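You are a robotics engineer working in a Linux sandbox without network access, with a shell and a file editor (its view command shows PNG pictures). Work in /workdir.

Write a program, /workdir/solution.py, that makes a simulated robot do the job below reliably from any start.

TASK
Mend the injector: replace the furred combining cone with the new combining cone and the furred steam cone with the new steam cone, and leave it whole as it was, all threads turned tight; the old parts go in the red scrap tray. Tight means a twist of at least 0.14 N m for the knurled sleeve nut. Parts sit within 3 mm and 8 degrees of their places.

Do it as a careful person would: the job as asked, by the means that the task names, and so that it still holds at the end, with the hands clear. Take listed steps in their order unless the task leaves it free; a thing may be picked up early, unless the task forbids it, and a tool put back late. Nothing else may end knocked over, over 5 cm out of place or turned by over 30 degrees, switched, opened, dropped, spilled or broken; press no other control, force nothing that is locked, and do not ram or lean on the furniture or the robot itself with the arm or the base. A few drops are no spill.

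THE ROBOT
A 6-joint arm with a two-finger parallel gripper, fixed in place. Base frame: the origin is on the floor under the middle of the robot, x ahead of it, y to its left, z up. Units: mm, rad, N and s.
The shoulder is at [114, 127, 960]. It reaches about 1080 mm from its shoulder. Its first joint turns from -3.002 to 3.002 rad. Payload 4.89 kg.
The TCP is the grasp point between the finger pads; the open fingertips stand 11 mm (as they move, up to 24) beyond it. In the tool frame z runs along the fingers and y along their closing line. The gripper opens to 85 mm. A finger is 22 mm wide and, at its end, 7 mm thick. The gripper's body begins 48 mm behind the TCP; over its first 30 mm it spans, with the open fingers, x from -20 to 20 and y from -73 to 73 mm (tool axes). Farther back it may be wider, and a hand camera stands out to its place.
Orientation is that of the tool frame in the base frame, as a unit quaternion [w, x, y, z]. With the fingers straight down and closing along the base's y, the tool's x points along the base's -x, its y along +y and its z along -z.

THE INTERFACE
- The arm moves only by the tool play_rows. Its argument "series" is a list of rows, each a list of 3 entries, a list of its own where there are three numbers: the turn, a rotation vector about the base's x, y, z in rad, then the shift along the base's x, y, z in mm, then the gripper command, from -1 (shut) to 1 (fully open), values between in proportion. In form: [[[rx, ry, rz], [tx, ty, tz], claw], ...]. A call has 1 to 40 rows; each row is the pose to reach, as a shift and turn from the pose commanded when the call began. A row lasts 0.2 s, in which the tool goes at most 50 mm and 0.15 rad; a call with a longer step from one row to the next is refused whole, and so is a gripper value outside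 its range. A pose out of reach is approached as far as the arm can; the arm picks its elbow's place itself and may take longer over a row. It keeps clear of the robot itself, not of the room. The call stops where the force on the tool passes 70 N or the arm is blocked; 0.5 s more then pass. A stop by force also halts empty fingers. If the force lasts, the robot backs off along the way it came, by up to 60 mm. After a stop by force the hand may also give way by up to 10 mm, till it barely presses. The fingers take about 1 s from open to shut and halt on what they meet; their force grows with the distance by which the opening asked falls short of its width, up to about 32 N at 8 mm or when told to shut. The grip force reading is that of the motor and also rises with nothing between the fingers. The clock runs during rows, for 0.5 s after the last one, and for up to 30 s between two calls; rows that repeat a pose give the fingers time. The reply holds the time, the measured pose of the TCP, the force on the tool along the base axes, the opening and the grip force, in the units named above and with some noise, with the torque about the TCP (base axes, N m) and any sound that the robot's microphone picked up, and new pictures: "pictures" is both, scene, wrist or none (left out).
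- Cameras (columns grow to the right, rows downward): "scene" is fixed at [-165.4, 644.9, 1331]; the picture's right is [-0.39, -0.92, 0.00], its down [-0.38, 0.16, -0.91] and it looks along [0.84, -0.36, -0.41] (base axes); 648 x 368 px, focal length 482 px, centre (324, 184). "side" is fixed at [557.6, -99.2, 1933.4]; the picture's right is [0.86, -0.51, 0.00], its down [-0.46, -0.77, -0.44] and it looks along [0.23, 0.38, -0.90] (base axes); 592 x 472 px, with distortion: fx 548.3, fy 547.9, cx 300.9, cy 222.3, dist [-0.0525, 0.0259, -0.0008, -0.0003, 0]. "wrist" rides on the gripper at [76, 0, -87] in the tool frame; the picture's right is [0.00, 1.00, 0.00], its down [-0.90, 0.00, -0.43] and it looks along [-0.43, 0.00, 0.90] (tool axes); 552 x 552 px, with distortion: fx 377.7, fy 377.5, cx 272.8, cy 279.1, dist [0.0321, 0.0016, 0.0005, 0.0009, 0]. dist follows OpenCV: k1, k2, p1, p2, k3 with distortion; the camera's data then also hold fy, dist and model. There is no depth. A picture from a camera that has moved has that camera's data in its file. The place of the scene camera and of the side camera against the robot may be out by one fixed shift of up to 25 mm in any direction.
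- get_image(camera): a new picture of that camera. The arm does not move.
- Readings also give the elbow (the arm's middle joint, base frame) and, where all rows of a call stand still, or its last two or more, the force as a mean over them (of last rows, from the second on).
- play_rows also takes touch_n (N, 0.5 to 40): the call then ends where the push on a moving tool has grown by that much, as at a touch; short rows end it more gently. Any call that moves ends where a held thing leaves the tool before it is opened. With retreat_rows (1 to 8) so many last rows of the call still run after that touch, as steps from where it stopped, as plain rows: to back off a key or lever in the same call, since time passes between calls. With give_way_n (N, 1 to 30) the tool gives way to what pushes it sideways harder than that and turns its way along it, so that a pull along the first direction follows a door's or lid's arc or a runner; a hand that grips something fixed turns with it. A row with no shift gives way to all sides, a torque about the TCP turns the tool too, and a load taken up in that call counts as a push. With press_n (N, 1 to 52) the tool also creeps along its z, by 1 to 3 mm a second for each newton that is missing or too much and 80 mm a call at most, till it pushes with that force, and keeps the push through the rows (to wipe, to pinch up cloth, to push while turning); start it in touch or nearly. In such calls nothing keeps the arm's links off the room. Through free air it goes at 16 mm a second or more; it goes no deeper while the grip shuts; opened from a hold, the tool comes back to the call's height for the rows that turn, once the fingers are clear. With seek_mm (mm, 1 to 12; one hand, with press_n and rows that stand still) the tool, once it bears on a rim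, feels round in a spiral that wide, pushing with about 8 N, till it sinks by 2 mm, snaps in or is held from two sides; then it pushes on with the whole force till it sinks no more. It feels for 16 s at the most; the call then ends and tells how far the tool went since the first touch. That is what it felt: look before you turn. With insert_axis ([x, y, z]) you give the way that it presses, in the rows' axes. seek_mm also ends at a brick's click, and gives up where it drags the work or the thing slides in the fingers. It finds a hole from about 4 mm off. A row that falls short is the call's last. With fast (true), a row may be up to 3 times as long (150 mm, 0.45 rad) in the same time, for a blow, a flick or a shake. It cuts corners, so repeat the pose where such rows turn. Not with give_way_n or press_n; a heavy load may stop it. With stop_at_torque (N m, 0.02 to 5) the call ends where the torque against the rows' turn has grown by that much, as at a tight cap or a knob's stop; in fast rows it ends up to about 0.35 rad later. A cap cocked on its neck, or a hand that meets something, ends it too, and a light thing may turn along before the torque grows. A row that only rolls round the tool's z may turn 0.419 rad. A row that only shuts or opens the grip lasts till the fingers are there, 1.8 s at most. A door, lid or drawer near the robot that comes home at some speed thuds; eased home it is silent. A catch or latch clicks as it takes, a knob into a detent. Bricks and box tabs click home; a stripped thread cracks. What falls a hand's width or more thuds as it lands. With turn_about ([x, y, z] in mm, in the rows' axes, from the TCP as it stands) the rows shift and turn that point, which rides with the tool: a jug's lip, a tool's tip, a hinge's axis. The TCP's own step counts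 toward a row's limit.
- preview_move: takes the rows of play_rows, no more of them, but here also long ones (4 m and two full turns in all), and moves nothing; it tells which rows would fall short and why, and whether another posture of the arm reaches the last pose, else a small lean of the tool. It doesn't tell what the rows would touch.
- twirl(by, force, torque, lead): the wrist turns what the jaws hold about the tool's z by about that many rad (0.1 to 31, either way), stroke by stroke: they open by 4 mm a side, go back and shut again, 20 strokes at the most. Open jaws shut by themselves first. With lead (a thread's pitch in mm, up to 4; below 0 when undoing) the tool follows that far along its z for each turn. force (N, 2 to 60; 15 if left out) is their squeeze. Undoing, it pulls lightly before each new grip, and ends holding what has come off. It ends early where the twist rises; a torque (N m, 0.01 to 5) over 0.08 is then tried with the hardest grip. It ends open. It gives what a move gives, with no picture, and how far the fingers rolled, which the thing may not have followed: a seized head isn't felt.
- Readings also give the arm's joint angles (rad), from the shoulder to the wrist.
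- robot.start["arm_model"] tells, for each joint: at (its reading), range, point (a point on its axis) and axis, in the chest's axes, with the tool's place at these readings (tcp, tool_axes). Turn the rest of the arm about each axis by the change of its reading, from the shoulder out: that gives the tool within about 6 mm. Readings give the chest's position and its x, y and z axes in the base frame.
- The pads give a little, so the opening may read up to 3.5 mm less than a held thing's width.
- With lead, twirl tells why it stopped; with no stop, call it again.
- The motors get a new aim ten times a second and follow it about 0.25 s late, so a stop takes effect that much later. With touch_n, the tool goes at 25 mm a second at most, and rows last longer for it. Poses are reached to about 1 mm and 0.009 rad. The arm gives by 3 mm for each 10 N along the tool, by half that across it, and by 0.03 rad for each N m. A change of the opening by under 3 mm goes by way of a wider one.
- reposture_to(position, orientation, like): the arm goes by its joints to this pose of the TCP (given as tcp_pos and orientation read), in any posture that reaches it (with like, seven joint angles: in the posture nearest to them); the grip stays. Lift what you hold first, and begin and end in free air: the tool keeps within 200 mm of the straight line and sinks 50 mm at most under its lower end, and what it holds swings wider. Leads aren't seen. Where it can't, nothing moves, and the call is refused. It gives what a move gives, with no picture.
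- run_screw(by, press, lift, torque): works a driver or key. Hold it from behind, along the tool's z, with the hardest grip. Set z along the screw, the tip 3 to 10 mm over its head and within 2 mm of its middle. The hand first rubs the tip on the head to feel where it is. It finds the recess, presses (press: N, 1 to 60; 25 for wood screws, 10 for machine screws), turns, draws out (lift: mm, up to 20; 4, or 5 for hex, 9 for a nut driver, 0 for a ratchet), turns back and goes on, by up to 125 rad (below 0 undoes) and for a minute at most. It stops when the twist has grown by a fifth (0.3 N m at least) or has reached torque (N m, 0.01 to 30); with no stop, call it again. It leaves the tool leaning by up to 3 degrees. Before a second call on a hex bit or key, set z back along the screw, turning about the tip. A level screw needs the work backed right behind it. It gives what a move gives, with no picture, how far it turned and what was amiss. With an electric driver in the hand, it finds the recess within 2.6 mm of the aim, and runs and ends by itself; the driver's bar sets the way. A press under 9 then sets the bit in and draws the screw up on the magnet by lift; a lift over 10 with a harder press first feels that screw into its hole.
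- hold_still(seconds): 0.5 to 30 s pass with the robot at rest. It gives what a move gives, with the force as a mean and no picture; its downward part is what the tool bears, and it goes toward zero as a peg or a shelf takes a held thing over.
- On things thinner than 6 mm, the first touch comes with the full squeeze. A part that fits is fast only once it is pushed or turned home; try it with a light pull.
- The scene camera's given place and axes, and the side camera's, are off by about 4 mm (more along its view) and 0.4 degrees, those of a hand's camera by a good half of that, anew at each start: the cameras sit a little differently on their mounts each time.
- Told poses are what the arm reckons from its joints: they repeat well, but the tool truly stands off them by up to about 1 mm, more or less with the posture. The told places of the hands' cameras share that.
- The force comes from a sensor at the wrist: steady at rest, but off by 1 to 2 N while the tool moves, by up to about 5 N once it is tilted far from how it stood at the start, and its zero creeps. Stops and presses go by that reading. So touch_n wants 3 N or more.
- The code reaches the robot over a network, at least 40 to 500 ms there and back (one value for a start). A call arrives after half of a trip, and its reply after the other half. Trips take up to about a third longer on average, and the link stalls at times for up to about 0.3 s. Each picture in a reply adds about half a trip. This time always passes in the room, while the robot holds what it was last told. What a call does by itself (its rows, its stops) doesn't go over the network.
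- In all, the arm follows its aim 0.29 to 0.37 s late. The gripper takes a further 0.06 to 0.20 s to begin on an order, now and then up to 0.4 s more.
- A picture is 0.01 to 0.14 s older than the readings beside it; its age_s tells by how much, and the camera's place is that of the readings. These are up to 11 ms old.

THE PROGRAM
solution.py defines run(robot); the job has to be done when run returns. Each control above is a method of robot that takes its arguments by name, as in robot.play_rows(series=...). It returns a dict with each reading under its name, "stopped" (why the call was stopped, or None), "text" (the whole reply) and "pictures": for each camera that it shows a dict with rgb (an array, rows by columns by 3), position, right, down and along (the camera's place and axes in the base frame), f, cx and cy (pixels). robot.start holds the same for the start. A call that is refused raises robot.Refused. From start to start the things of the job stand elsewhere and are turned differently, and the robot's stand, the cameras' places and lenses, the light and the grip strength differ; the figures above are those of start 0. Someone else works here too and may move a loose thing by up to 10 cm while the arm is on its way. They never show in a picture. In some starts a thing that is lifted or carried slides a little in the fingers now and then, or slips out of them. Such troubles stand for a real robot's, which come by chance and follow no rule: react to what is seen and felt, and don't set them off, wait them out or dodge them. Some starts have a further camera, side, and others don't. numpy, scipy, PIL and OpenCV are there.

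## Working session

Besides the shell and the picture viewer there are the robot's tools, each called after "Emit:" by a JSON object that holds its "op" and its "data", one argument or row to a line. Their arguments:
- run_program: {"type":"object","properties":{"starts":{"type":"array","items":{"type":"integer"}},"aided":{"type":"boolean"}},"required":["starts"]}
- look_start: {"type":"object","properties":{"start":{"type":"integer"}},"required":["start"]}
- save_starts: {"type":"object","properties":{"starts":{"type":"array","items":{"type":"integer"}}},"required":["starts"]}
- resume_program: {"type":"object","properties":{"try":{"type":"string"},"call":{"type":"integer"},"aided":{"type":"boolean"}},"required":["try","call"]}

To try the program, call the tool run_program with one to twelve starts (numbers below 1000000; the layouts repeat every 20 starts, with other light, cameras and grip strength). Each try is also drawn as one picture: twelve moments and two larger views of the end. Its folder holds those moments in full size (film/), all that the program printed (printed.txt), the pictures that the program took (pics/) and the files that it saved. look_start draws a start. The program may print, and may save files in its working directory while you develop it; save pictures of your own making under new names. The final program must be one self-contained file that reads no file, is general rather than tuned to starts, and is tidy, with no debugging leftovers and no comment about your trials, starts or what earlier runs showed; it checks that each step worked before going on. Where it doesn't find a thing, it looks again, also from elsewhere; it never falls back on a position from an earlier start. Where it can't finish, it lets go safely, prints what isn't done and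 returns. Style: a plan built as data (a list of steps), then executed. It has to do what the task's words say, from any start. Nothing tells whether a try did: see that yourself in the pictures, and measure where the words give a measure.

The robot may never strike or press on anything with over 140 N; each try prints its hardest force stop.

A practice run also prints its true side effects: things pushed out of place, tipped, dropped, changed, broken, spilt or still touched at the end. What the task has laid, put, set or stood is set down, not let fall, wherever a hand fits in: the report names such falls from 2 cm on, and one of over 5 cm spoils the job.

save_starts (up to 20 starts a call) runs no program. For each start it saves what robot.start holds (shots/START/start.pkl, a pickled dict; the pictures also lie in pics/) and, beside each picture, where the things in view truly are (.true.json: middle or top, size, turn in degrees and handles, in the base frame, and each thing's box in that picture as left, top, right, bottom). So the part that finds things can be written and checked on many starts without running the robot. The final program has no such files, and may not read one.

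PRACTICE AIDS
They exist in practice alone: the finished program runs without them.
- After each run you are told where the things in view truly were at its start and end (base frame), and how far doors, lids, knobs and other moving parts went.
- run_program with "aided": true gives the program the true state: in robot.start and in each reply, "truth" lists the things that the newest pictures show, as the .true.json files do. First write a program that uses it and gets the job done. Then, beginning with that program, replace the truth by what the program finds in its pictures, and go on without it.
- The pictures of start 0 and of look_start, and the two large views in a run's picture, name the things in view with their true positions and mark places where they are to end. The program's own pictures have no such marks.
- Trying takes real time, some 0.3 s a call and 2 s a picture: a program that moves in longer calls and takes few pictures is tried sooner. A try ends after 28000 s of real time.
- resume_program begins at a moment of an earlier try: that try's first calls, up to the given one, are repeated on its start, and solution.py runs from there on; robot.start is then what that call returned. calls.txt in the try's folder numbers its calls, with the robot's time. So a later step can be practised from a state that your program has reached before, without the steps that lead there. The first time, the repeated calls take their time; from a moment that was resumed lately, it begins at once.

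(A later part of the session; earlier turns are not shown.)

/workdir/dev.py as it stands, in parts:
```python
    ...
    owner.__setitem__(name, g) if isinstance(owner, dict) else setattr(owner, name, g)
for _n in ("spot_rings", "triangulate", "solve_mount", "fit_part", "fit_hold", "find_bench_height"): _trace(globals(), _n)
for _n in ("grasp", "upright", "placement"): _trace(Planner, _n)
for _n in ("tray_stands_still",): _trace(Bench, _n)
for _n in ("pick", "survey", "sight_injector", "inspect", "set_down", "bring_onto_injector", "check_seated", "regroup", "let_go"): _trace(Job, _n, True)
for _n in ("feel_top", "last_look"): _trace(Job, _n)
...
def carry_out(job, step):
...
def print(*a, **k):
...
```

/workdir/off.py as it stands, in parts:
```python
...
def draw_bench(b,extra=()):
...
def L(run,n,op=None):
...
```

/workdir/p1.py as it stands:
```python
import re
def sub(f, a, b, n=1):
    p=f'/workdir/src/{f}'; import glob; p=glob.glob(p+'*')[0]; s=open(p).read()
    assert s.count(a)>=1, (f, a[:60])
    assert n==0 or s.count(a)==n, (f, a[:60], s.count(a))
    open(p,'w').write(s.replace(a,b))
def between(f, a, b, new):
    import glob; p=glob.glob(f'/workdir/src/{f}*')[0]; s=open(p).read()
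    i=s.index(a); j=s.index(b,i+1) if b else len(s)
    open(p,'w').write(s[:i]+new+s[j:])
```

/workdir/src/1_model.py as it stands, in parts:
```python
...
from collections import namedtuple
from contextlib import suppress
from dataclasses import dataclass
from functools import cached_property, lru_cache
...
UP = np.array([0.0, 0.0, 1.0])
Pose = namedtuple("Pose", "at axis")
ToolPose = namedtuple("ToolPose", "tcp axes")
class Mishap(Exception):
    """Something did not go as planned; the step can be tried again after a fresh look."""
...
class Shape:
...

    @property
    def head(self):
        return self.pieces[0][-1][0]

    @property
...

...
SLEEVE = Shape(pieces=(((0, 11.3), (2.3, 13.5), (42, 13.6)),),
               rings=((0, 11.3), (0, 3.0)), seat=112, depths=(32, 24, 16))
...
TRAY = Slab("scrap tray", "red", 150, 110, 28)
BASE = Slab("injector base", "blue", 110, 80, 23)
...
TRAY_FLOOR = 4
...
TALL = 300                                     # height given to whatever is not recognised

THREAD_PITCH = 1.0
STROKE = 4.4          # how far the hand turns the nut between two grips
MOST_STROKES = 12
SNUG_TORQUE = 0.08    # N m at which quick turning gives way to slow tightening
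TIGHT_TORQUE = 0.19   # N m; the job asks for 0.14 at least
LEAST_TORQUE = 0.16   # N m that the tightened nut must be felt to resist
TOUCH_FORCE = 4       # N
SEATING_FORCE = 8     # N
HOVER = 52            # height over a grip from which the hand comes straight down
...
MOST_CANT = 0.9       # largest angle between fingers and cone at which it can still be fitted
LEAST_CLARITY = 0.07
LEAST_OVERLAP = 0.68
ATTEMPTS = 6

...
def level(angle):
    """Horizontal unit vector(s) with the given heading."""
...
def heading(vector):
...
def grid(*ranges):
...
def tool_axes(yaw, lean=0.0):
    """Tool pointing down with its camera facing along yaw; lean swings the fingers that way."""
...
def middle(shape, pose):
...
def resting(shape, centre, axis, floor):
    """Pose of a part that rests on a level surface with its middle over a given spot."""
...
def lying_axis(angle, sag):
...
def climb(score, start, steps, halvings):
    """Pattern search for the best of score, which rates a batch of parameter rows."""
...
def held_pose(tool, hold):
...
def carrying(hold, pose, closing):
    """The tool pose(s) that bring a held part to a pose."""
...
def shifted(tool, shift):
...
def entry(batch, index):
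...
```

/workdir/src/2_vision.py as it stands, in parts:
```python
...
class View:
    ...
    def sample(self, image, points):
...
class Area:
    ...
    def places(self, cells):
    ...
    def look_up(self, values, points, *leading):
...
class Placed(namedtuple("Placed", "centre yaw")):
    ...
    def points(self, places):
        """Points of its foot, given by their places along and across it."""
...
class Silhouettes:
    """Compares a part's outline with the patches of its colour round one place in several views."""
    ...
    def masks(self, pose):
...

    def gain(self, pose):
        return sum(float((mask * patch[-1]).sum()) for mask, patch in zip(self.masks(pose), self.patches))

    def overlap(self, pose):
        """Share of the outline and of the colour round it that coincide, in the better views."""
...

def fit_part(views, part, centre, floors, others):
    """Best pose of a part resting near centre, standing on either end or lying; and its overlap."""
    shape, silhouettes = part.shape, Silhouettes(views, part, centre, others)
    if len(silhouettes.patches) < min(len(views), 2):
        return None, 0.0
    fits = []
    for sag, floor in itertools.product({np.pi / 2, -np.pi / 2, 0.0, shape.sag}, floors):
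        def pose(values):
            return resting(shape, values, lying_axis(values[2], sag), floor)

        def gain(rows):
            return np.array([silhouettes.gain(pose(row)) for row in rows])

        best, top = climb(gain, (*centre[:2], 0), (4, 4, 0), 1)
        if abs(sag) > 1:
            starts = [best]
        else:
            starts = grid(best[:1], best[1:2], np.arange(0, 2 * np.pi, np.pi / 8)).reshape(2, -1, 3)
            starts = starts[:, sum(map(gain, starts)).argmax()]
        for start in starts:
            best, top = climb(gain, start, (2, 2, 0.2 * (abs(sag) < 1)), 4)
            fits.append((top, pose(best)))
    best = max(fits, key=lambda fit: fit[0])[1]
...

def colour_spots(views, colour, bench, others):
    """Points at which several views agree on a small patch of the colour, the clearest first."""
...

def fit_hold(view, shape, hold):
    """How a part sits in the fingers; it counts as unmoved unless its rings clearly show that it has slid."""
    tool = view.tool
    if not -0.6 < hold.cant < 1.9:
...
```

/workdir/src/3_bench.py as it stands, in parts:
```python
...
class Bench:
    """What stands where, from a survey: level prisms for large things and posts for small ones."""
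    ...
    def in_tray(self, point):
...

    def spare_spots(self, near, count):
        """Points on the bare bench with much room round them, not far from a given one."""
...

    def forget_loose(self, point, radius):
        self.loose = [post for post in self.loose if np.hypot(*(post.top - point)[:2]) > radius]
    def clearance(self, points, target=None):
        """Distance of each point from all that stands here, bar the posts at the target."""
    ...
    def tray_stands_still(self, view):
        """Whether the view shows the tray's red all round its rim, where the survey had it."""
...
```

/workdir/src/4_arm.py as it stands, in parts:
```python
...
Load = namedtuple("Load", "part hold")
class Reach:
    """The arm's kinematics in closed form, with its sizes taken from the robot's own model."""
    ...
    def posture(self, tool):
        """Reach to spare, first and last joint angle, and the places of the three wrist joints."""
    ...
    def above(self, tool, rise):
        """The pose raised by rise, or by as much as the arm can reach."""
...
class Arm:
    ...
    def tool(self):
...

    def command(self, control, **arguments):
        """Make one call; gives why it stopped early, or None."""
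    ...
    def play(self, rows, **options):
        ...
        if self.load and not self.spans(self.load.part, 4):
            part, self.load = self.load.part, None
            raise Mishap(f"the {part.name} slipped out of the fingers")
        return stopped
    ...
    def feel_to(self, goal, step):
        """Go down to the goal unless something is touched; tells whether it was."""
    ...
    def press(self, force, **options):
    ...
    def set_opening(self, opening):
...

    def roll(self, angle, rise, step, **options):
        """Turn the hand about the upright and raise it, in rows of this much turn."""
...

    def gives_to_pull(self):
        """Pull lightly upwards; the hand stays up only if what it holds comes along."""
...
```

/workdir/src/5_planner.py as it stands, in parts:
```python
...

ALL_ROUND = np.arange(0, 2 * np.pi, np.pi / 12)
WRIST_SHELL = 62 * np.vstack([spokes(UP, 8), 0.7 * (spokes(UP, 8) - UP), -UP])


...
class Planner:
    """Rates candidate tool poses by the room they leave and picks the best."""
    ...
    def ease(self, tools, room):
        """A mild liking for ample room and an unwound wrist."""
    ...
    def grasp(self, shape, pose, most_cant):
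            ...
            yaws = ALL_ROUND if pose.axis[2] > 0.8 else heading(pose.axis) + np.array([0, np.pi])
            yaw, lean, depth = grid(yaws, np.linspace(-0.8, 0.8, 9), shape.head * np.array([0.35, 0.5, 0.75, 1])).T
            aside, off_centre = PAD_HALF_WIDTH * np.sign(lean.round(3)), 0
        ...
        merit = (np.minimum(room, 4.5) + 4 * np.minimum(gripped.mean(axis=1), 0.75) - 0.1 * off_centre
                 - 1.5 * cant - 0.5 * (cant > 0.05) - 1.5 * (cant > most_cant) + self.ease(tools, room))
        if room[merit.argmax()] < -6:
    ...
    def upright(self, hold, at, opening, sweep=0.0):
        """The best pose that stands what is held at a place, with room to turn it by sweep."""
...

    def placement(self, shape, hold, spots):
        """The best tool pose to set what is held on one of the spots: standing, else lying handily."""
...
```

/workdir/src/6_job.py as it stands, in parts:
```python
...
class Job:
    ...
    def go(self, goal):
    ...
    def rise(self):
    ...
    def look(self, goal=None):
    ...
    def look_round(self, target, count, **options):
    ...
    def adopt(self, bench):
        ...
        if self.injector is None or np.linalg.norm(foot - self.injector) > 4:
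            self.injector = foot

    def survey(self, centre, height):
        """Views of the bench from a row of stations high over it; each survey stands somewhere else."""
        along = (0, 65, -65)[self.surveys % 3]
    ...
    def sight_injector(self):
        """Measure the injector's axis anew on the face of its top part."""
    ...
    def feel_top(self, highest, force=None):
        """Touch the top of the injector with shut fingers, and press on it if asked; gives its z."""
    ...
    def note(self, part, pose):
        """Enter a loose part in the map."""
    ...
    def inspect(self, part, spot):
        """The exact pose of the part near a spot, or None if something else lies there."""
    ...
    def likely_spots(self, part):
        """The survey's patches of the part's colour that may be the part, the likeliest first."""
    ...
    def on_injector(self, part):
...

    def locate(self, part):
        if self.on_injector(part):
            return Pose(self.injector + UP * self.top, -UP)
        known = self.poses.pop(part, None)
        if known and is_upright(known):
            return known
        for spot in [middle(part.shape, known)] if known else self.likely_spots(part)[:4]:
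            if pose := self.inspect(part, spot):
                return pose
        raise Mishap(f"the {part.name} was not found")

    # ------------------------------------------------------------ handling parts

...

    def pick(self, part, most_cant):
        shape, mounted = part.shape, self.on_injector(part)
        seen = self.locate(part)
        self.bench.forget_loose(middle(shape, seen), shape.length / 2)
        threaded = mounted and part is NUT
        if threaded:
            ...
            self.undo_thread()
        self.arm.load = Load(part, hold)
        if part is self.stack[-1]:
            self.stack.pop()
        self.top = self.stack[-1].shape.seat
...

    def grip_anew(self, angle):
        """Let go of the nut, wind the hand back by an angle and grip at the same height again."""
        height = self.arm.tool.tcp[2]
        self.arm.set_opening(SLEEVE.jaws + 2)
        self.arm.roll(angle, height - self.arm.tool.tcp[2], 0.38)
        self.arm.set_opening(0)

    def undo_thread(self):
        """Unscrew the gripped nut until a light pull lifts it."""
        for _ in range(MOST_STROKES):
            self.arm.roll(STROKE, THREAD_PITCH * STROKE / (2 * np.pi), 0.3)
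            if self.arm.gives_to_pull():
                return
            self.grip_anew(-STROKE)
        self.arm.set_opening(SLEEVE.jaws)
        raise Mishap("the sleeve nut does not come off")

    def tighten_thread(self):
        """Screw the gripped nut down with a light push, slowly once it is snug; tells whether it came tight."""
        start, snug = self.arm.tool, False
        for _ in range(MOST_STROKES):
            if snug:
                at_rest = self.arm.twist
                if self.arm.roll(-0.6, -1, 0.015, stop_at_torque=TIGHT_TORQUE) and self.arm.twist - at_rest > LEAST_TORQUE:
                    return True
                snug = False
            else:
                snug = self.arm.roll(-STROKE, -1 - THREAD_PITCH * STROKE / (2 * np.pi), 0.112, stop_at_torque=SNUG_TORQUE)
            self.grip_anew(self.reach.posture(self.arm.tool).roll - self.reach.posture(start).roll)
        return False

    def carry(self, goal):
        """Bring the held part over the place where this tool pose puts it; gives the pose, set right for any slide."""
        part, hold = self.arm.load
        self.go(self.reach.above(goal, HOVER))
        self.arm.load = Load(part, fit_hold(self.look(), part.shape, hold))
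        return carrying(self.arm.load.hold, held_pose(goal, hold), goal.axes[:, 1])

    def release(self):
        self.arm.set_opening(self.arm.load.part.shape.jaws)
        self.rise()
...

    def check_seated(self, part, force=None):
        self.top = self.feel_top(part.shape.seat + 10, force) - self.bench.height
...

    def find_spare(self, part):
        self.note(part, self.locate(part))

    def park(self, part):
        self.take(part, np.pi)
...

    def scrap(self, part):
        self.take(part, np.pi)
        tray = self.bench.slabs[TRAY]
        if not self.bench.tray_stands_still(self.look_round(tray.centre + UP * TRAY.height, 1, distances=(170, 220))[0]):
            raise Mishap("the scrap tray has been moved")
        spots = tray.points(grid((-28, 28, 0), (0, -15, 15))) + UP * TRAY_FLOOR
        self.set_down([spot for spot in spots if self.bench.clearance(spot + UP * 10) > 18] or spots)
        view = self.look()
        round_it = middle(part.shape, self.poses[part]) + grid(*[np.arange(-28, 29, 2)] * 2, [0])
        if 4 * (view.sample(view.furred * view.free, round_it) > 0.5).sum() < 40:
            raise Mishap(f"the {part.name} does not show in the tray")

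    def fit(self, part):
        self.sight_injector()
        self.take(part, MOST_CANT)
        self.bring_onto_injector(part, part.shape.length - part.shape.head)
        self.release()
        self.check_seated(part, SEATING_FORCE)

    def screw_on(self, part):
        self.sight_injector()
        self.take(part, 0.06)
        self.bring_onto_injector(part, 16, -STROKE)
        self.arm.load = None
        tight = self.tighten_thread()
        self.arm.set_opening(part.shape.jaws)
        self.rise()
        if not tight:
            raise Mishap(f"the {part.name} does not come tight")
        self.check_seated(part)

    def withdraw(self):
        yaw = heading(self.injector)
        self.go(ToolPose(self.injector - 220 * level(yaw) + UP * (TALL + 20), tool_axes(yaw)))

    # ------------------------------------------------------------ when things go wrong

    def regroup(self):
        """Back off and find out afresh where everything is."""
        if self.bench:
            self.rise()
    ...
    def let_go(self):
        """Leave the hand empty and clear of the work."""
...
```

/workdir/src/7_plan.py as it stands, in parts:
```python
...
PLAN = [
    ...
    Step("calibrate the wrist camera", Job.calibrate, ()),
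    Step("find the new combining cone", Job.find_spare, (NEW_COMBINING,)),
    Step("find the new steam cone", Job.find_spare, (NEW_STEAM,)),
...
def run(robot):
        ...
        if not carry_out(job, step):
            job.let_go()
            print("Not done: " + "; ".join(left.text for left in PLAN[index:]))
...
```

```bash
cd /workdir && cat > t23.py <<'EOF'
from off import *
import re,sys
for run in ('015_start9','015_start0'):
  ns=sorted(int(re.search(r'v(\d+)',f)[1]) for f in glob.glob(f'runs/{run}/v*.pkl'))
  last=None
  for n in ns:
    x=pickle.load(open(f'runs/{run}/v{n}.pkl','rb'))['truth']
    s=' '.join(f"{k.split()[-1]}:{t['centre']} y{t['yaw']}" for k,t in x.items() if k.endswith(('injector body','sleeve nut')))
    if s!=last and n>170: print(run,n,s)
    last=s
  print({k:{a:b for a,b in t.items() if a not in('centre','size','foot_top_z')} for k,t in x.items() if 'nut' in k or 'inj' in k})
EOF
python3 t23.py | cut -c1-600; tail -5 runs/015_start9/calls.txt | cut -c1-200; ls runs/015_start9 | grep -v pkl
```

```text
015_start9 191 body:[664.0, 612.0, 899.0] y-82.0 nut:[665.0, 612.0, 1003.0] y-6.0
015_start9 249 body:[664.0, 612.0, 899.0] y-82.0 nut:[664.0, 612.0, 951.0] y-3.0
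015_start9 305 body:[664.0, 612.0, 899.0] y-82.0 nut:[664.0, 612.0, 1004.0] y71.0
015_start9 363 body:[664.0, 612.0, 899.0] y-82.0 nut:[664.0, 612.0, 951.0] y75.0
015_start9 419 body:[664.0, 612.0, 899.0] y-82.0 nut:[665.0, 613.0, 1004.0] y147.0
015_start9 477 body:[664.0, 612.0, 899.0] y-82.0 nut:[664.0, 612.0, 951.0] y150.0
015_start9 533 body:[664.0, 612.0, 899.0] y-82.0 nut:[665.0, 613.0, 1003.0] y-146.0
015_start9 591 body:[664.0, 612.0, 899.0] y-82.0 nut:[664.0, 612.0, 951.0] y-147.0
015_start9 647 body:[664.0, 612.0, 899.0] y-82.0 nut:[665.0, 613.0, 1003.0] y-73.0
015_start9 705 body:[664.0, 612.0, 899.0] y-82.0 nut:[664.0, 612.0, 951.0] y-72.0
015_start9 761 body:[664.0, 612.0, 899.0] y-82.0 nut:[665.0, 613.0, 1004.0] y-13.0
{'injector body': {'name': 'injector body', 'yaw': -82.0, 'tilt': 0}, 'knurled sleeve nut': {'name': 'knurled sleeve nut', 'yaw': -13.0, 'tilt': 0}, 'union nut': {'name': 'union nut', 'yaw': -33.0, 'tilt': 0}, 'injector leaflet': {'name': 'injector leaflet', 'yaw': -48.0, 'tilt': 0}}
015_start0 311 body:[649.0, 509.0, 899.0] y-5.0 nut:[650.0, 508.0, 1003.0] y46.0
015_start0 369 body:[649.0, 509.0, 899.0] y-5.0 nut:[649.0, 509.0, 951.0] y46.0
015_start0 426 body:[649.0, 509.0, 899.0] y-5.0 nut:[650.0, 509.0, 1004.0] y108.0
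015_start0 484 body:[649.0, 509.0, 899.0] y-4.0 nut:[649.0, 509.0, 951.0] y108.0
015_start0 541 body:[649.0, 509.0, 899.0] y-4.0 nut:[650.0, 510.0, 1003.0] y165.0
015_start0 599 body:[649.0, 509.0, 899.0] y-4.0 nut:[649.0, 509.0, 951.0] y164.0
015_start0 656 body:[649.0, 509.0, 899.0] y-4.0 nut:[649.0, 510.0, 1002.0] y-135.0
015_start0 714 body:[649.0, 509.0, 899.0] y-4.0 nut:[649.0, 509.0, 951.0] y-135.0
015_start0 771 body:[649.0, 509.0, 899.0] y-4.0 nut:[650.0, 509.0, 1002.0] y-73.0
015_start0 829 body:[649.0, 509.0, 899.0] y-5.0 nut:[649.0, 509.0, 951.0] y-74.0
015_start0 886 body:[649.0, 509.0, 899.0] y-5.0 nut:[650.0, 510.0, 1002.0] y-14.0
{'injector body': {'name': 'injector body', 'yaw': -5.0, 'tilt': 0}, 'knurled sleeve nut': {'name': 'knurled sleeve nut', 'yaw': -14.0, 'tilt': 0}, 'union nut': {'name': 'union nut', 'yaw': -33.0, 'tilt': 0}, 'injector leaflet': {'name': 'injector leaflet', 'yaw': -51.0, 'tilt': 0}}
813 1972.6 s play_rows
814 1973.9 s play_rows
815 1976.3 s play_rows
816 1978.0 s play_rows
817 1981.9 s play_rows
calls.txt
film
film.png
log.txt
pics
printed.txt
solution.py
```

```bash
cd /workdir && cat > t24.py <<'EOF'
import re,glob,numpy as np,sys
for f in sorted(glob.glob(f'runs/{sys.argv[1]}_*/log.txt')):
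    out=[];n=0;last=None
    for l in open(f):
        m=re.match(r'(\d+) t',l)
        if m: n=int(m[1])
        m=re.search(r'TRUE HOLD middle \[(.*?)\] believed \[(.*?)\] tilt (\d+) believed (\d+)',l)
        if m:
            d=np.array(m[1].split(),float)-np.array(m[2].split(),float); dt=int(m[3])-int(m[4])
            if (np.abs(d).max()>1.4 or abs(dt)>3) and abs(dt)<90:
                if last is None or n-last>12: out.append(f"{n}:{d.round(1).tolist()} dt{dt}")
                last=n
    print(f[5:-8],' '.join(out[:12]))
EOF
python3 t24.py 015; python3 t24.py 009; grep -h "left the tool\|slipped" runs/015*/log.txt | cut -c1-200
```

```text
015_start0 
015_start1 
015_start14 
015_start17 137:[-1.5, -0.2, 0.7] dt0 169:[0.2, -0.8, -0.3] dt8 231:[-2.1, -0.0, -0.3] dt2
015_start4 339:[-1.0, -0.2, -2.8] dt1 358:[2.8, -0.3, -1.0] dt2
015_start5 306:[2.4, -0.1, 1.5] dt1 358:[-0.4, -0.1, 3.0] dt0 933:[-0.2, -0.5, 1.5] dt0
015_start7 139:[-1.6, -0.3, 0.2] dt1
015_start9 
009_start0 
009_start17 
009_start4 
009_start9 
PRINT screw the sleeve nut on tight: the sleeve nut slipped out of the fingers
821 t1950 play8  <[ 564.8  558.2 1023.7] yaw-198 tilt0> roll-2.17 w0.0 F[0.9, -0.1, -2.3] T0.01 STOP stopped in row 1: the held thing left the tool; the commanded pose is   
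PRINT fit the new combining cone: the new combining cone slipped out of the fingers
188 t422 play6  <[582.1 710.3 938.6] yaw-240 tilt0> roll-1.31 w0.0 F[0.2, 0.2, -0.2] T0.01 STOP stopped in row 1: the held thing left the tool; the commanded pose is   
PRINT fit the new combining cone: lifting was stopped (stopped in row 1: the held thing left the tool; the commanded pose is now the measured one)
220 t494 play27  <[ 544.7  624.4 1041.1] yaw-247 tilt1> roll-1.23 w0.0 F[-0.3, 0.0, 0.0] T0.01 STOP stopped in row 8: the held thing left the tool; the commanded pose is  heard: thud 
PRINT fit the new combining cone: the new combining cone slipped out of the fingers
95 t228 play1  <[774.2 543.5 926.1] yaw30 tilt0> roll-0.02 w20.1 F[0.2, -0.4, -0.4] T-0.01 STOP stopped in row 1: the held thing left the tool; the commanded pose is   
```

```bash
cd /workdir && cat > t25.py <<'EOF'
from off import *
import re
def bench_of(run,which=1):
    ls=[l for l in open(f'runs/{run}/log.txt') if '. bench' in l]
    l=ls[which]; h=float(l.split()[2]); ns=eval(l.split('views')[1]); c=eval(re.search(r"'injector base': \((\[.*?\])",l)[1])
    op=None
    later=sorted(int(re.search(r'v(\d+)',f)[1]) for f in glob.glob(f'runs/{run}/v*.pkl'))
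    op=L(run,[n for n in later if n>35][0]).optics
    return Bench([L(run,n,op) for n in ns],np.array(c+[h]),h)
def planner_of(run,which=1):
    s=int(run.split('start')[1]); st=load(s%20); b=bench_of(run,which)
    w,x,y,z=st['orientation']; tool=ToolPose(np.array(st['tcp_pos']),Rotation.from_quat([x,y,z,w]).as_matrix())
    return Planner(Reach(st),b,(np.array(st['pictures']['wrist']['position'])-tool.tcp)@tool.axes)
if __name__=='__main__':
  ims=[];lab=[]
  for s in (0,1,5,7,17,4):
    p=planner_of(f'015_start{s}'); b=p.bench
    im=draw_bench(b)
    pl=b.area.places(np.moveaxis(np.indices(b.spare.shape)[::-1],0,-1)); P=np.dstack([pl,np.full(pl.shape[:2],b.height+34+HOVER)])
    sl=p.reach.posture(ToolPose(P,tool_axes(heading(P)))).slack
    m=(sl>8).astype(np.uint8)[::-1].copy()
    cv2.drawContours(im,cv2.findContours(m,cv2.RETR_LIST,cv2.CHAIN_APPROX_SIMPLE)[0],-1,(255,0,0),1)
    ims.append(im[110:530,110:530]); lab.append(s)
  sheet(ims,3,'a',lab)
EOF
python3 t25.py
```

```text
(no output)
```

View /workdir/viz/a.png

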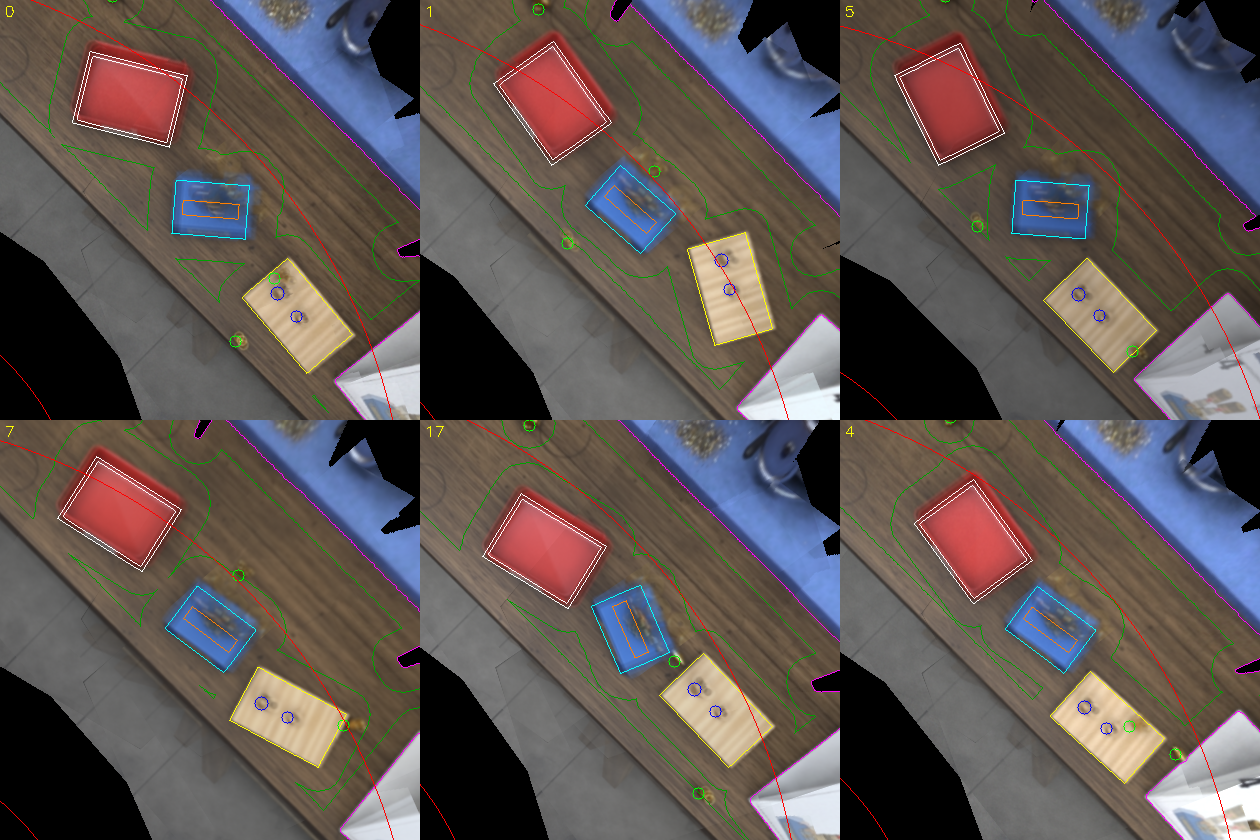

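```bash
cd /workdir && ./lg 015_start5 181 188 tf comb; echo; ./lg 015_start5 212 220 tf comb; echo; grep -l "^95 t228" runs/015*/log.txt; ./lg 015_start1 91 97 f; echo; ./lg 015_start14 816 824 f
```

```text
181 t408 play1 PIC <[558.7 702.3 942.3] yaw-180 tilt0> roll-2.34 w23.2 F[0.1, 0.4, 0.5] T0.02 [new comb [587, 701, 868] t90] [furred comb [451, 717, 878] t0]
 . fit_part v176 sleeve nut -> (([590.73 703.49 902.17], [0. 0. -1.]), 0.310)
 . fit_part v176 new steam cone -> (([580.91 714.4 866.17], [0.39 -0.92 0. ]), 0.657)
 . fit_part v176 new combining cone -> (([580.03 713.79 867.67], [0.5 -0.87 0. ]), 0.897)
 . grasp (shape28, ([580.03 713.79 867.67], [0.5 -0.87 0. ]), 0.900) -> <[582.3 709.9 886.1] yaw-240 tilt0>
 . room [4.5] Hold([-4.55 0. 18.47],90.0deg)
182 t411 play9 <[582.6 709.8 938.3] yaw-240 tilt0> roll-1.31 w23.2 F[-0.4, 0.2, 0.0] T0.01
183 t412 play1 PIC <[582.5 709.8 938.1] yaw-240 tilt0> roll-1.31 w23.2 F[-0.3, -0.1, -0.1] T0.01 [new comb [587, 701, 868] t90] [furred comb [451, 717, 878] t0]
 . last_look (new combining cone, ([580.03 713.79 867.67], [0.5 -0.87 0. ])) -> ([580.03 713.79 867.67], [0.5 -0.87 0. ])
184 t415 play13 T4 <[582.3 709.7 890.2] yaw-240 tilt0> roll-1.31 w23.2 F[0.0, 0.1, 0.2] T0.03
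185 t417 play4 T4 <[582. 710.1 886.4] yaw-240 tilt0> roll-1.31 w23.2 F[-0.3, -0.1, 0.4] T0.03
186 t418 play1 <[582. 710.1 886.5] yaw-240 tilt0> roll-1.31 w14.8 F[0.0, 0.0, 0.2] T0.02
187 t421 play8 <[582.2 710.4 938.8] yaw-240 tilt0> roll-1.31 w0.0 F[-0.2, 0.1, -0.4] T0.01
PRINT fit the new combining cone: the new combining cone slipped out of the fingers
== regroup ()
188 t422 play6 <[582.1 710.3 938.6] yaw-240 tilt0> roll-1.31 w0.0 F[0.2, 0.2, -0.2] T0.01 STOP row 1: the held thing left the tool; the commanded pose is
PRINT fit the new combining cone: lifting was stopped (stopped in row 1: the held thing left the tool; the commanded pose is now the measured one)
== regroup ()

212 t477 play1 PIC <[630.3 712.3 953.5] yaw-240 tilt32> roll-1.47 w0.0 F[0.2, -0.3, 0.2] T0.01 [new comb [586, 701, 867] t75] [furred comb [451, 717, 878] t0]
 . fit_part v208 sleeve nut -> (([568.21 718.23 873.77], [0.83 -0.55 0. ]), 0.267)
 . fit_part v208 new steam cone -> (([589.55 696.13 866.17], [-0.51 0.86 0. ]), 0.644)
 . fit_part v208 new combining cone -> (([578.72 713.03 870.76], [0.49 -0.83 -0.26]), 0.891)
 . grasp (shape28, ([578.72 713.03 870.76], [0.49 -0.83 -0.26]), 0.900) -> <[581. 709.3 886.1] yaw-239 tilt0>
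 . room [4.5] Hold([-4.4 0. 15.38],75.1deg)
213 t479 play1 <[630.3 712.3 953.5] yaw-240 tilt32> roll-1.47 w22.8 F[0.1, 0.0, 0.1] T0.02
214 t481 play6 <[580.6 709.5 938. ] yaw-239 tilt0> roll-1.33 w22.8 F[0.3, 0.0, -0.7] T0.02
215 t482 play1 PIC <[580.8 709.3 938.2] yaw-239 tilt0> roll-1.33 w22.8 F[0.3, 0.4, 0.2] T0.02 [new comb [586, 701, 867] t75] [furred comb [451, 717, 878] t0]
 . last_look (new combining cone, ([578.72 713.03 870.76], [0.49 -0.83 -0.26])) -> ([578.72 713.03 870.76], [0.49 -0.83 -0.26])
216 t486 play14 T4 <[581.2 709.4 889.6] yaw-239 tilt0> roll-1.32 w22.8 F[-0.1, 0.8, 0.1] T0.03
217 t487 play4 T4 <[581.3 709.2 886.1] yaw-239 tilt1> roll-1.33 w22.8 F[-0.1, 0.4, -0.3] T0.02
218 t489 play1 <[581.3 709.1 886. ] yaw-239 tilt1> roll-1.33 w15.2 F[-0.3, 0.7, -0.1] T0.02
219 t491 play8 <[581.3 709.4 938. ] yaw-239 tilt1> roll-1.33 w15.2 F[-0.3, 0.3, -0.3] T0.0
== set_down ()
 . placement (shape28, Hold([-4.69 0. 15.31],74.8deg), ) -> <[721.8 510.3 883.7] yaw-120 tilt15>
 ! route room 2.0 at 43 of 45
220 t494 play27 <[544.7 624.4 1041.1] yaw-247 tilt1> roll-1.23 w0.0 F[-0.3, 0.0, 0.0] T0.01 STOP row 8: the held thing left the tool; the commanded pose is heard: thud

runs/015_start7/log.txt
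91 t191 play1 PIC <[371.5 663.8 1204.9] yaw61 tilt0> roll-0.11 w27.2 F[0.5, 0.3, -1.4] T-0.03 
92 t193 play5 <[464.6 600.5 1204.8] yaw53 tilt12> roll-0.13 w27.2 F[0.4, 0.7, -0.8] T-0.02
 . TRUE HOLD middle [0.9 -0.1 13.4] believed [0.4 0. 12.8] tilt 12 believed 12
93 t194 play1 PIC <[464.7 600.5 1204.3] yaw52 tilt12> roll-0.13 w27.2 F[0.5, 0.6, -0.4] T-0.01 
94 t196 play5 <[549.7 525.8 1205.1] yaw44 tilt0> roll-0.13 w27.2 F[0.2, 0.7, -1.4] T0.02
 . TRUE HOLD middle [0.5 0.4 13.2] believed [0.4 0. 12.8] tilt 1 believed 1
95 t197 play1 PIC <[549.6 526. 1205.2] yaw44 tilt1> roll-0.13 w27.2 F[0.5, 0.7, -1.5] T0.01 
96 t198 play5 <[620.7 437.4 1205. ] yaw35 tilt12> roll-0.14 w27.2 F[0.7, 0.4, -1.2] T0.0
 . TRUE HOLD middle [0.8 0.2 12.9] believed [0.4 0. 12.8] tilt 12 believed 12
97 t199 play1 PIC <[620.5 437.7 1204.8] yaw35 tilt12> roll-0.14 w27.2 F[0.6, 0.4, -0.5] T-0.01 

816 t1940 play12 <[564.7 558. 967.3] yaw-90 tilt0> roll2.23 w38.1 F[0.6, 0.5, -1.7] T0.02
817 t1942 play1 <[564.8 558. 967.4] yaw-90 tilt0> roll2.22 w28.0 F[0.7, 0.9, -1.4] T0.01
818 t1945 play15 <[564.8 557.9 967.9] yaw-198 tilt0> roll-2.18 w28.0 F[0.3, 0.4, -1.6] T0.01
819 t1947 play3 <[564.9 558. 971.1] yaw-198 tilt0> roll-2.17 w28.0 F[0.4, 0.1, -3.0] T0.01
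820 t1949 play8 <[564.7 558.2 1024. ] yaw-198 tilt0> roll-2.17 w0.0 F[0.8, -0.5, -2.1] T0.02
PRINT screw the sleeve nut on tight: the sleeve nut slipped out of the fingers
== let_go ()
821 t1950 play8 <[564.8 558.2 1023.7] yaw-198 tilt0> roll-2.17 w0.0 F[0.9, -0.1, -2.3] T0.01 STOP row 1: the held thing left the tool; the commanded pose is
822 t1954 play17 <[407.3 403.1 1180. ] yaw45 tilt0> roll-0.17 w0.0 F[0.8, 0.7, -1.6] T0.02
PRINT Not done: screw the sleeve nut on tight; take the hand clear
```

```bash
cd /workdir && ./lg 015_start7 83 100 f | cut -c1-190; for s in 0 4 9 17; do grep -c "" runs/015_start$s/log.txt; done; python3 - <<'EOF'
from tools import *
m=load(0)['arm_model']; print(m['range'])
EOF
```

```text
83 t197 play12 <[635.2 563.8 967.7] yaw-90 tilt0> roll2.18 w37.3 F[0.4, -0.4, -0.3] T0.01
84 t199 play1 <[634.9 563.9 968. ] yaw-90 tilt0> roll2.18 w27.1 F[-1.4, -0.8, -0.3] T0.02
85 t203 play15 <[634.8 563.6 968.5] yaw-198 tilt0> roll-2.22 w27.1 F[0.3, 0.0, -0.3] T0.01
86 t204 play3 <[634.7 563.7 971.9] yaw-198 tilt0> roll-2.22 w27.1 F[0.0, -0.2, -2.1] T0.02
87 t207 play8 <[634.5 563.7 1024.8] yaw-198 tilt0> roll-2.22 w27.1 F[0.1, -0.2, -2.2] T-0.01
== set_down ()
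 . placement (shape42, Hold([-0.6 -0. -7.58],0.2deg), ) -> <[774.4 543.1 894.4] yaw30 tilt0>
 ! route room -2.0 at 26 of 28
88 t214 play28 <[774.5 543. 927.5] yaw30 tilt0> roll-0.03 w27.1 F[0.3, -0.3, -1.6] T0.01
 . TRUE HOLD middle [-0.3 -0.2 12.8] believed [-0.5 0. 13.4] tilt 0 believed 0
89 t215 play1 PIC <[774.6 543. 927.8] yaw30 tilt0> roll-0.03 w27.1 F[0.3, -0.1, -1.4] T0.02 
 . fit_hold (v89, shape42, Hold([-0.6 -0. -7.58],0.2deg)) -> Hold([-0.6 -0. -7.58],0.2deg)
90 t218 play6 T4 <[774.8 542.7 909.1] yaw30 tilt1> roll-0.02 w27.1 F[0.1, -0.4, -1.3] T0.01
91 t221 play17 T4 <[774.2 543.4 894.3] yaw30 tilt0> roll-0.02 w27.1 F[-0.1, -0.3, 0.2] T0.02 STOP row 14: touch
92 t223 hold0 {'seconds': 0.6} <[774.2 543.4 894.3] yaw30 tilt0> roll-0.02 w27.1 F[0.0, -0.4, 0.1] T0.01
93 t224 play1 <[774.2 543.4 894.4] yaw30 tilt0> roll-0.02 w34.6 F[-0.1, -0.2, -0.2] T0.0
94 t226 play5 <[774.1 543.5 922. ] yaw30 tilt0> roll-0.02 w34.6 F[0.1, -0.2, -0.6] T0.01
##### put the furred steam cone in the scrap tray
== pick (furred steam cone, 3.142)
 . grasp (shape22, ([634.86 563.43 966.98], [-0. -0. -1.]), 3.142) -> <[634.9 563.4 979.5] yaw30 tilt0>
 . room [50.77] Hold([0. 0. 12.5],0.0deg)
95 t228 play1 <[774.2 543.5 926.1] yaw30 tilt0> roll-0.02 w20.1 F[0.2, -0.4, -0.4] T-0.01 STOP row 1: the held thing left the tool; the commanded pose is
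96 t232 play13 <[634.4 563.5 1031. ] yaw30 tilt0> roll0.08 w20.1 F[-0.2, -0.1, 0.2] T-0.01
97 t233 play1 PIC <[634.9 563.4 1030.9] yaw30 tilt0> roll0.08 w20.1 F[-0.1, -0.1, -0.5] T0.01 
 . spot_rings (v97, shape22, [634.86 563.43 966.98], 4) -> ([634.36 564.27 966.98], 0.173)
 . last_look (furred steam cone, ([634.86 563.43 966.98], [-0. -0. -1.])) -> ([634.36 564.27 966.98], [-0. -0. -1.])
98 t237 play13 T4 <[634.4 564.2 984. ] yaw30 tilt0> roll0.08 w20.1 F[0.3, -0.2, 0.0] T0.01
99 t238 play5 T4 <[634.4 564.4 979. ] yaw30 tilt0> roll0.08 w20.1 F[0.3, -0.3, 0.1] T0.02
100 t240 play1 <[634.5 564.4 979.2] yaw30 tilt0> roll0.08 w11.2 F[0.3, -0.2, 0.0] T0.01
1235
663
1044
571
[[-2.96706, 2.96706], [-1.65806, 1.95477], [0.0, 0.0], [0.03491, 2.86234], [-1.15192, 4.76475], [-2.96706, 2.96706], [-3.05433, 3.05433]]
```

```bash
cd /workdir && cat > e2.py <<'EOF'
from p1 import *
# model
sub('1','''LEAST_TORQUE = 0.16   # N m that the tightened nut must be felt to resist
''','')
sub('1','LEAST_OVERLAP = 0.68\nATTEMPTS = 6','LEAST_OVERLAP = 0.7\nATTEMPTS = 8')
sub('1','from contextlib import suppress\n','')
# vision
between('2','def fit_part','def colour_spots','''def fit_part(views, part, centre, floors, others):
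    """Best pose of a part near centre, standing on either end, lying or else leaning; and its overlap."""
    shape, silhouettes = part.shape, Silhouettes(views, part, centre, others)
    if len(silhouettes.patches) < min(len(views), 2):
        return None, 0.0
    fits = []
    for sag, floor in itertools.product({np.pi / 2, -np.pi / 2, 0.0, shape.sag}, floors):
        placings = silhouettes.improve([(*centre[:2], floor, 0, sag)], (4, 4, 0, 0, 0), 1)
        turning = 0.2 * (abs(sag) < 1)
        if turning:
            both_ways = placings + np.arange(0, 2 * np.pi, np.pi / 8).reshape(2, -1, 1) * (0, 0, 0, 1, 0)
            placings = both_ways[:, sum(map(silhouettes.gains, both_ways)).argmax()]
        fits += list(silhouettes.improve(placings, (2, 2, 0, turning, 0), 4))
    at_rest = fits[silhouettes.gains(fits).argmax()]
    leaning = silhouettes.improve([at_rest], (2, 2, 2, 0.2, 0.2), 4)[0]
    poses = [silhouettes.pose(placing) for placing in (at_rest, leaning)]
    overlaps = [silhouettes.overlap(pose) for pose in poses]
    best = int(overlaps[1] > overlaps[0] + 0.07)
    return poses[best], overlaps[best]


''')
between('2','    def gain(self, pose):','    def overlap','''    def pose(self, placing):
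        """The pose for a placing: where the part's middle is, what it rests on, its heading and its sag."""
        x, y, floor, angle, sag = placing
        return resting(self.shape, (x, y), lying_axis(angle, sag), floor)

    def gains(self, placings):
        return np.array([sum(float((mask * patch[-1]).sum()) for mask, patch in zip(self.masks(self.pose(placing)), self.patches))
                         for placing in placings])

    def improve(self, placings, steps, halvings):
        return np.array([climb(self.gains, placing, steps, halvings)[0] for placing in placings])

''')
between('2','\n\ndef fit_hold',None,'\n')
# bench
between('3','    def spare_spots','    def forget_loose','''    def bare_radius(self, places):
        """How far the bench is bare round each place."""
        return np.min([self.area.look_up(self.spare, places)]
                      + [np.hypot(*(places - post.top)[:, :2].T) - post.radius for post in self.loose], axis=0)

''')
# planner
between('5','    def placement',None,'''    def spare_spots(self, count):
        """Points on the bare bench, near the injector and within easy reach, with much room round them."""
        near = self.bench.slabs[BASE].centre
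        places = near + grid(*[np.arange(-300, 301, 8)] * 2, [0])
        slack = self.reach.posture(ToolPose(places + UP * (SLEEVE.length + HOVER), tool_axes(heading(places)))).slack
        merit = (np.minimum(self.bench.bare_radius(places), 42) + 3 * np.minimum(slack - 10, 0)
                 + np.minimum(self.bench.area.look_up(self.bench.depth, places), 100) / 6
                 - np.linalg.norm(places - near, axis=1) / 20)
        for _ in range(count):
            best = places[merit.argmax()]
            yield best
            merit[np.linalg.norm(places - best, axis=1) < 25] = -np.inf

    def placement(self, shape, hold, spots):
        """The best tool pose to set what is held on one of the spots: standing, else lying handily."""
        options = []
        for (rank, spot), angle in itertools.product(enumerate(spots), ALL_ROUND):
            closing = level(angle + np.pi / 2)
            for axis, next_axes in ((-UP, tool_axes(angle)), (level(angle), tool_axes(angle + np.pi, -STEEPEST_LEAN)),
                                    (-level(angle), tool_axes(angle, -STEEPEST_LEAN)), (UP, tool_axes(angle, -STEEPEST_LEAN))):
                tool = carrying(hold, resting(shape, spot, axis, spot[2]), closing)
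                if -tool.axes[2, 2] > np.cos(MOST_CANT):
                    options.append((*tool, spot + UP * 16 - 24 * next_axes[:, 2], next_axes, -3 * axis[2] - 0.15 * rank))
        tcp, axes, next_tcp, next_axes, liking = map(np.array, zip(*options))
        tools = ToolPose(tcp, axes)
        room = self.room(tools, (2 * shape.radius, shape.jaws), headroom=HOVER)
        next_room = self.room(ToolPose(next_tcp, next_axes), (shape.jaws,), headroom=HOVER)
        merit = 2 * np.minimum(room, 4) + np.clip(next_room, -10, 20) / 3 + liking + self.ease(tools, room)
        return entry(tools, merit.argmax())

''')
sub('5','ALL_ROUND = np.arange(0, 2 * np.pi, np.pi / 12)\n','ALL_ROUND = np.arange(0, 2 * np.pi, np.pi / 12)\nSTEEPEST_LEAN = 0.8\n')
sub('5','np.linspace(-0.8, 0.8, 9)','STEEPEST_LEAN * np.linspace(-1, 1, 9)')
sub('5','- 1.5 * (cant > most_cant)','- 3 * (cant > most_cant)')
# arm
between('4','    @property\n    def twist','    def command','')
sub('4','''            part, self.load = self.load.part, None
            raise Mishap''','''            part = self.load.part
            self.set_opening(part.shape.jaws)
            raise Mishap''')
between('4','    def roll(self','    def gives_to_pull','''    def roll(self, angle, shift, step, **options):
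        """Turn the hand about the upright while shifting it, in rows of this much turn."""
        shares = np.linspace(0, 1, int(np.ceil(abs(angle) / step)) + 2)[1:]
        return self.play([(UP * angle * share, shift * share) for share in shares], **options)

''')
sub('4','int(np.ceil(abs(angle) / step)) + 2)','int(abs(angle) / step) + 2)')
# job
between('6','    def locate','    # ------------------------------------------------------------ handling','''    def locate(self, part):
        """The pose of a part that is on the injector, where it was last, or among the survey's patches."""
        if self.on_injector(part):
            return Pose(self.injector + UP * self.top, -UP)
        known = self.poses.pop(part, None)
        for spot in [middle(part.shape, known)] if known else self.likely_spots(part)[:4]:
            if pose := self.inspect(part, spot):
                self.note(part, pose)
                return pose
        raise Mishap(f"the {part.name} was not found")

''')
sub('6','''    def pick(self, part, most_cant):
        shape, mounted = part.shape, self.on_injector(part)
        seen = self.locate(part)
        self.bench.forget_loose(middle(shape, seen), shape.length / 2)
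''','''    def pick(self, part, seen, most_cant):
        shape, mounted = part.shape, self.on_injector(part)
        self.poses.pop(part, None)
''')
sub('6','''        self.arm.load = Load(part, hold)
        if part is self.stack[-1]:''','''        self.arm.load = Load(part, hold)
        self.bench.forget_loose(middle(shape, pose), shape.length / 2)
        if part is self.stack[-1]:''')
between('6','    def grip_anew','    def check_seated','''    def grip_anew(self, angle):
        """Let go of the nut, wind the hand back by an angle and grip at the same height again."""
        centre = np.append(self.injector[:2], self.arm.tool.tcp[2])
        self.arm.set_opening(SLEEVE.jaws + 2)
        self.arm.roll(angle, centre - self.arm.tool.tcp, 0.38)
        self.arm.set_opening(0)

    def undo_thread(self):
        """Unscrew the gripped nut until a light pull lifts it."""
        for _ in range(MOST_STROKES):
            self.arm.roll(STROKE, UP * STROKE_RISE, 0.3)
            if self.arm.gives_to_pull():
                return
            self.grip_anew(-STROKE)
        self.arm.set_opening(SLEEVE.jaws)
        raise Mishap("the sleeve nut does not come off")

    def tighten_thread(self):
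        """Screw the gripped nut down with a light push; it is tight once it has stopped two slow turns running."""
        start, stops = self.arm.tool, 0
        for _ in range(MOST_STROKES):
            if stops:
                stopped = self.arm.roll(-0.58, -UP, 0.015, stop_at_torque=TIGHT_TORQUE)
            else:
                stopped = self.arm.roll(-STROKE, -UP * (1 + STROKE_RISE), 0.112, stop_at_torque=SNUG_TORQUE)
            stops = stops + 1 if stopped else 0
            if stops == 3:
                return True
            self.grip_anew(self.reach.posture(self.arm.tool).roll - self.reach.posture(start).roll)
        return False

    def lower(self, goal, margin):
        """Bring the held part over a goal and down until it bears, slowly over the last stretch."""
        self.go(self.reach.above(goal, HOVER))
        if not (self.arm.feel_to(shifted(goal, UP * margin), 4) or self.arm.feel_to(shifted(goal, -UP * 8), 1.5)):
            raise Mishap(f"the {self.arm.load.part.name} met nothing to rest on")

    def release(self):
        self.arm.set_opening(self.arm.load.part.shape.jaws)
        self.rise()

    def set_down(self, spots):
        part, hold = self.arm.load
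        goal = self.planner.placement(part.shape, hold, spots)
        self.lower(goal, 14)
        if self.arm.tool.tcp[2] > goal.tcp[2] + 14:
            raise Mishap(f"something is in the way of the {part.name}")
        self.note(part, held_pose(goal, hold))
        self.release()

    def put_aside(self):
        self.set_down(self.planner.spare_spots(12))

    def take(self, part, most_cant):
        """Get the part into the hand at no more than this cant, setting it down in between if need be."""
        for _ in range(4):
            self.pick(part, self.locate(part), most_cant)
            if abs(self.arm.load.hold.cant) <= most_cant:
                return
            self.put_aside()
        raise Mishap(f"the {part.name} could not be gripped the right way round")

    def bring_onto_injector(self, part, most_cant, way_in, sweep=0.0):
        """Fetch the part and press it lightly onto the injector; if it was left there askew, start afresh."""
        if self.on_injector(part):
            self.park(part)
        self.sight_injector()
        self.take(part, most_cant)
        goal = self.planner.upright(self.arm.load.hold, self.injector + UP * part.shape.seat, part.shape.jaws, sweep)
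        self.lower(goal, way_in + 8)
        self.arm.press(SEATING_FORCE)
        if self.arm.tool.tcp[2] > goal.tcp[2] + way_in - 2:
            self.arm.press(SEATING_FORCE, seek_mm=4)
        if self.arm.tool.tcp[2] > goal.tcp[2] + way_in - 2:
            raise Mishap(f"the {part.name} does not go on")

''')
between('6','    def find_spare','    def park','')
between('6','    def scrap',None,'''    def scrap(self, part):
        pose = self.locate(part)
        if self.bench.in_tray(middle(part.shape, pose)):
            return
        self.pick(part, pose, np.pi)
        tray = self.bench.slabs[TRAY]
        if not self.bench.tray_stands_still(self.look_round(tray.centre + UP * TRAY.height, 1, distances=(170, 220))[0]):
            raise Mishap("the scrap tray has been moved")
        spots = tray.points(grid((-28, 28, 0), (0, -15, 15))) + UP * TRAY_FLOOR
        self.set_down([spot for spot in spots if self.bench.clearance(spot + UP * 10) > 18] or spots)
        view = self.look()
        round_it = middle(part.shape, self.poses[part]) + grid(*[np.arange(-28, 29, 2)] * 2, [0])
        if 4 * (view.sample(view.furred * view.free, round_it) > 0.5).sum() < 40:
            raise Mishap(f"the {part.name} does not show in the tray")

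    def fit(self, part):
        self.bring_onto_injector(part, MOST_CANT, part.shape.length - part.shape.head)
        self.release()
        self.check_seated(part, SEATING_FORCE)

    def screw_on(self, part):
        self.bring_onto_injector(part, 0.06, 16, -STROKE)
        self.arm.load = None
        tight = self.tighten_thread()
        self.arm.set_opening(part.shape.jaws)
        self.rise()
        if not tight:
            raise Mishap(f"the {part.name} does not come tight")
        self.check_seated(part)

    def withdraw(self):
        """Leave the hand empty and clear of the work."""
        if self.bench:
            self.rise()
            if self.arm.load:
                self.put_aside()
            yaw = heading(self.injector)
            self.go(ToolPose(self.injector - 220 * level(yaw) + UP * (TALL + 20), tool_axes(yaw)))

    def regroup(self):
        """After a mishap: back off, find out afresh where everything is and empty the hand."""
        if self.bench:
            self.rise()
            self.adopt(Bench(self.survey(self.injector, self.bench.height), self.injector, self.bench.height))
            if self.arm.load:
                self.put_aside()
            if self.top is not None:
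                self.top = self.feel_top(self.stack[-1].shape.seat + 45) - self.bench.height

''')
sub('6','''            self.injector = foot
''','''            self.injector = foot
        for part, pose in self.poses.items():
            self.note(part, pose)
''')
sub('1','THREAD_PITCH = 1.0\nSTROKE = 4.4          # how far the hand turns the nut between two grips\n','STROKE = 4.4          # how far the hand turns the nut between two grips\nSTROKE_RISE = 0.7     # how far its thread takes the nut meanwhile\n')
sub('7','Job.find_spare','Job.locate',2)
sub('7','job.let_go()','carry_out(job, PLAN[-1])')
EOF
python3 e2.py && python3 t22.py | awk '{print}' | sed -n '3,7p;9,13p;17,30p' | cut -c1-110
sed -i 's/"fit_part", "fit_hold", /"fit_part", /; s/"regroup", "let_go")/"regroup", "withdraw")/' dev.py
```

```text
10 combi err [ 0.57  0.62 -0.21] tilt 75 75 hd 146 ov 0.91 [0.44 0.64] 0.1s
11 combi err [ 0.1  -0.09  0.3 ] tilt 90 90 hd 135 ov 0.91 [0.39 0.67] 0.1s
12 combi err [1.1  0.66 0.3 ] tilt 90 90 hd -15 ov 0.90 [0.38 0.68] 0.1s
13 combi err [1.16 0.7  0.3 ] tilt 90 90 hd -15 ov 0.90 [0.37 0.68] 0.1s
14 combi err [0.91 0.6  0.3 ] tilt 90 90 hd 59 ov 0.91 [0.27 0.69] 0.1s
16 steam err [-0.06  0.57 -0.2 ] tilt 0 0 hd 0 ov 0.86 [0.17 0.67] 0.1s
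17 combi err [-121.58  130.32    6.8 ] tilt 75 180 hd 0 ov 0.67 [0.2 0.9] 0.1s
18 combi err [-1.34  1.03 -0.21] tilt 75 75 hd 170 ov 0.85 [0.37 0.64] 0.1s
19 steam err [-1.08  0.32 -0.2 ] tilt 0 0 hd 0 ov 0.89 [0.19 0.68] 0.1s
20 combi err [-1.45  1.58 -0.21] tilt 75 75 hd 171 ov 0.81 [0.25 0.62] 0.1s
24 steam err [-0.45  0.04 -0.2 ] tilt 92 90 hd -51 ov 0.87 [0.21 0.64] 0.1s
25 steam err [-0.6  -0.01 -0.2 ] tilt 92 90 hd -52 ov 0.88 [0.21 0.64] 0.1s
26 steam err [-0.3   0.34 -0.2 ] tilt 92 90 hd -17 ov 0.90 [0.2  0.64] 0.1s
27 steam err [-0.59 -0.11 -0.2 ] tilt 92 90 hd -59 ov 0.91 [0.3  0.68] 0.1s
28 steam err [ 0.16 -0.36 -0.2 ] tilt 92 90 hd -70 ov 0.84 [0.17 0.63] 0.1s
29 combi err [ 0.63  0.62 -0.2 ] tilt 0 0 hd 0 ov 0.88 [0.27 0.78] 0.2s
30 steam err [-0.07 -0.02 -0.2 ] tilt 90 90 hd 124 ov 0.83 [0.27 0.62] 0.1s
31 steam err [ 0.33 -0.02 -0.2 ] tilt 90 90 hd 124 ov 0.85 [0.26 0.63] 0.1s
32 steam err [ 0.49  0.13 -0.2 ] tilt 90 90 hd 136 ov 0.88 [0.19 0.62] 0.1s
33 steam err [-0.48  0.51 -3.2 ] tilt 92 90 hd -153 ov 0.73 [0.28 0.57] 0.1s
34 steam err [-0.16  0.1  -0.2 ] tilt 92 90 hd -149 ov 0.89 [0.2  0.76] 0.1s
35 steam err [-0.16 -0.15 -0.2 ] tilt 92 90 hd 150 ov 0.89 [0.27 0.62] 0.1s
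36 steam err [-0.16  0.1  -0.2 ] tilt 92 90 hd -149 ov 0.89 [0.2  0.75] 0.1s
37 combi err [-0.03  0.52 -0.2 ] tilt 0 0 hd 0 ov 0.92 [0.27 0.74] 0.1s
```

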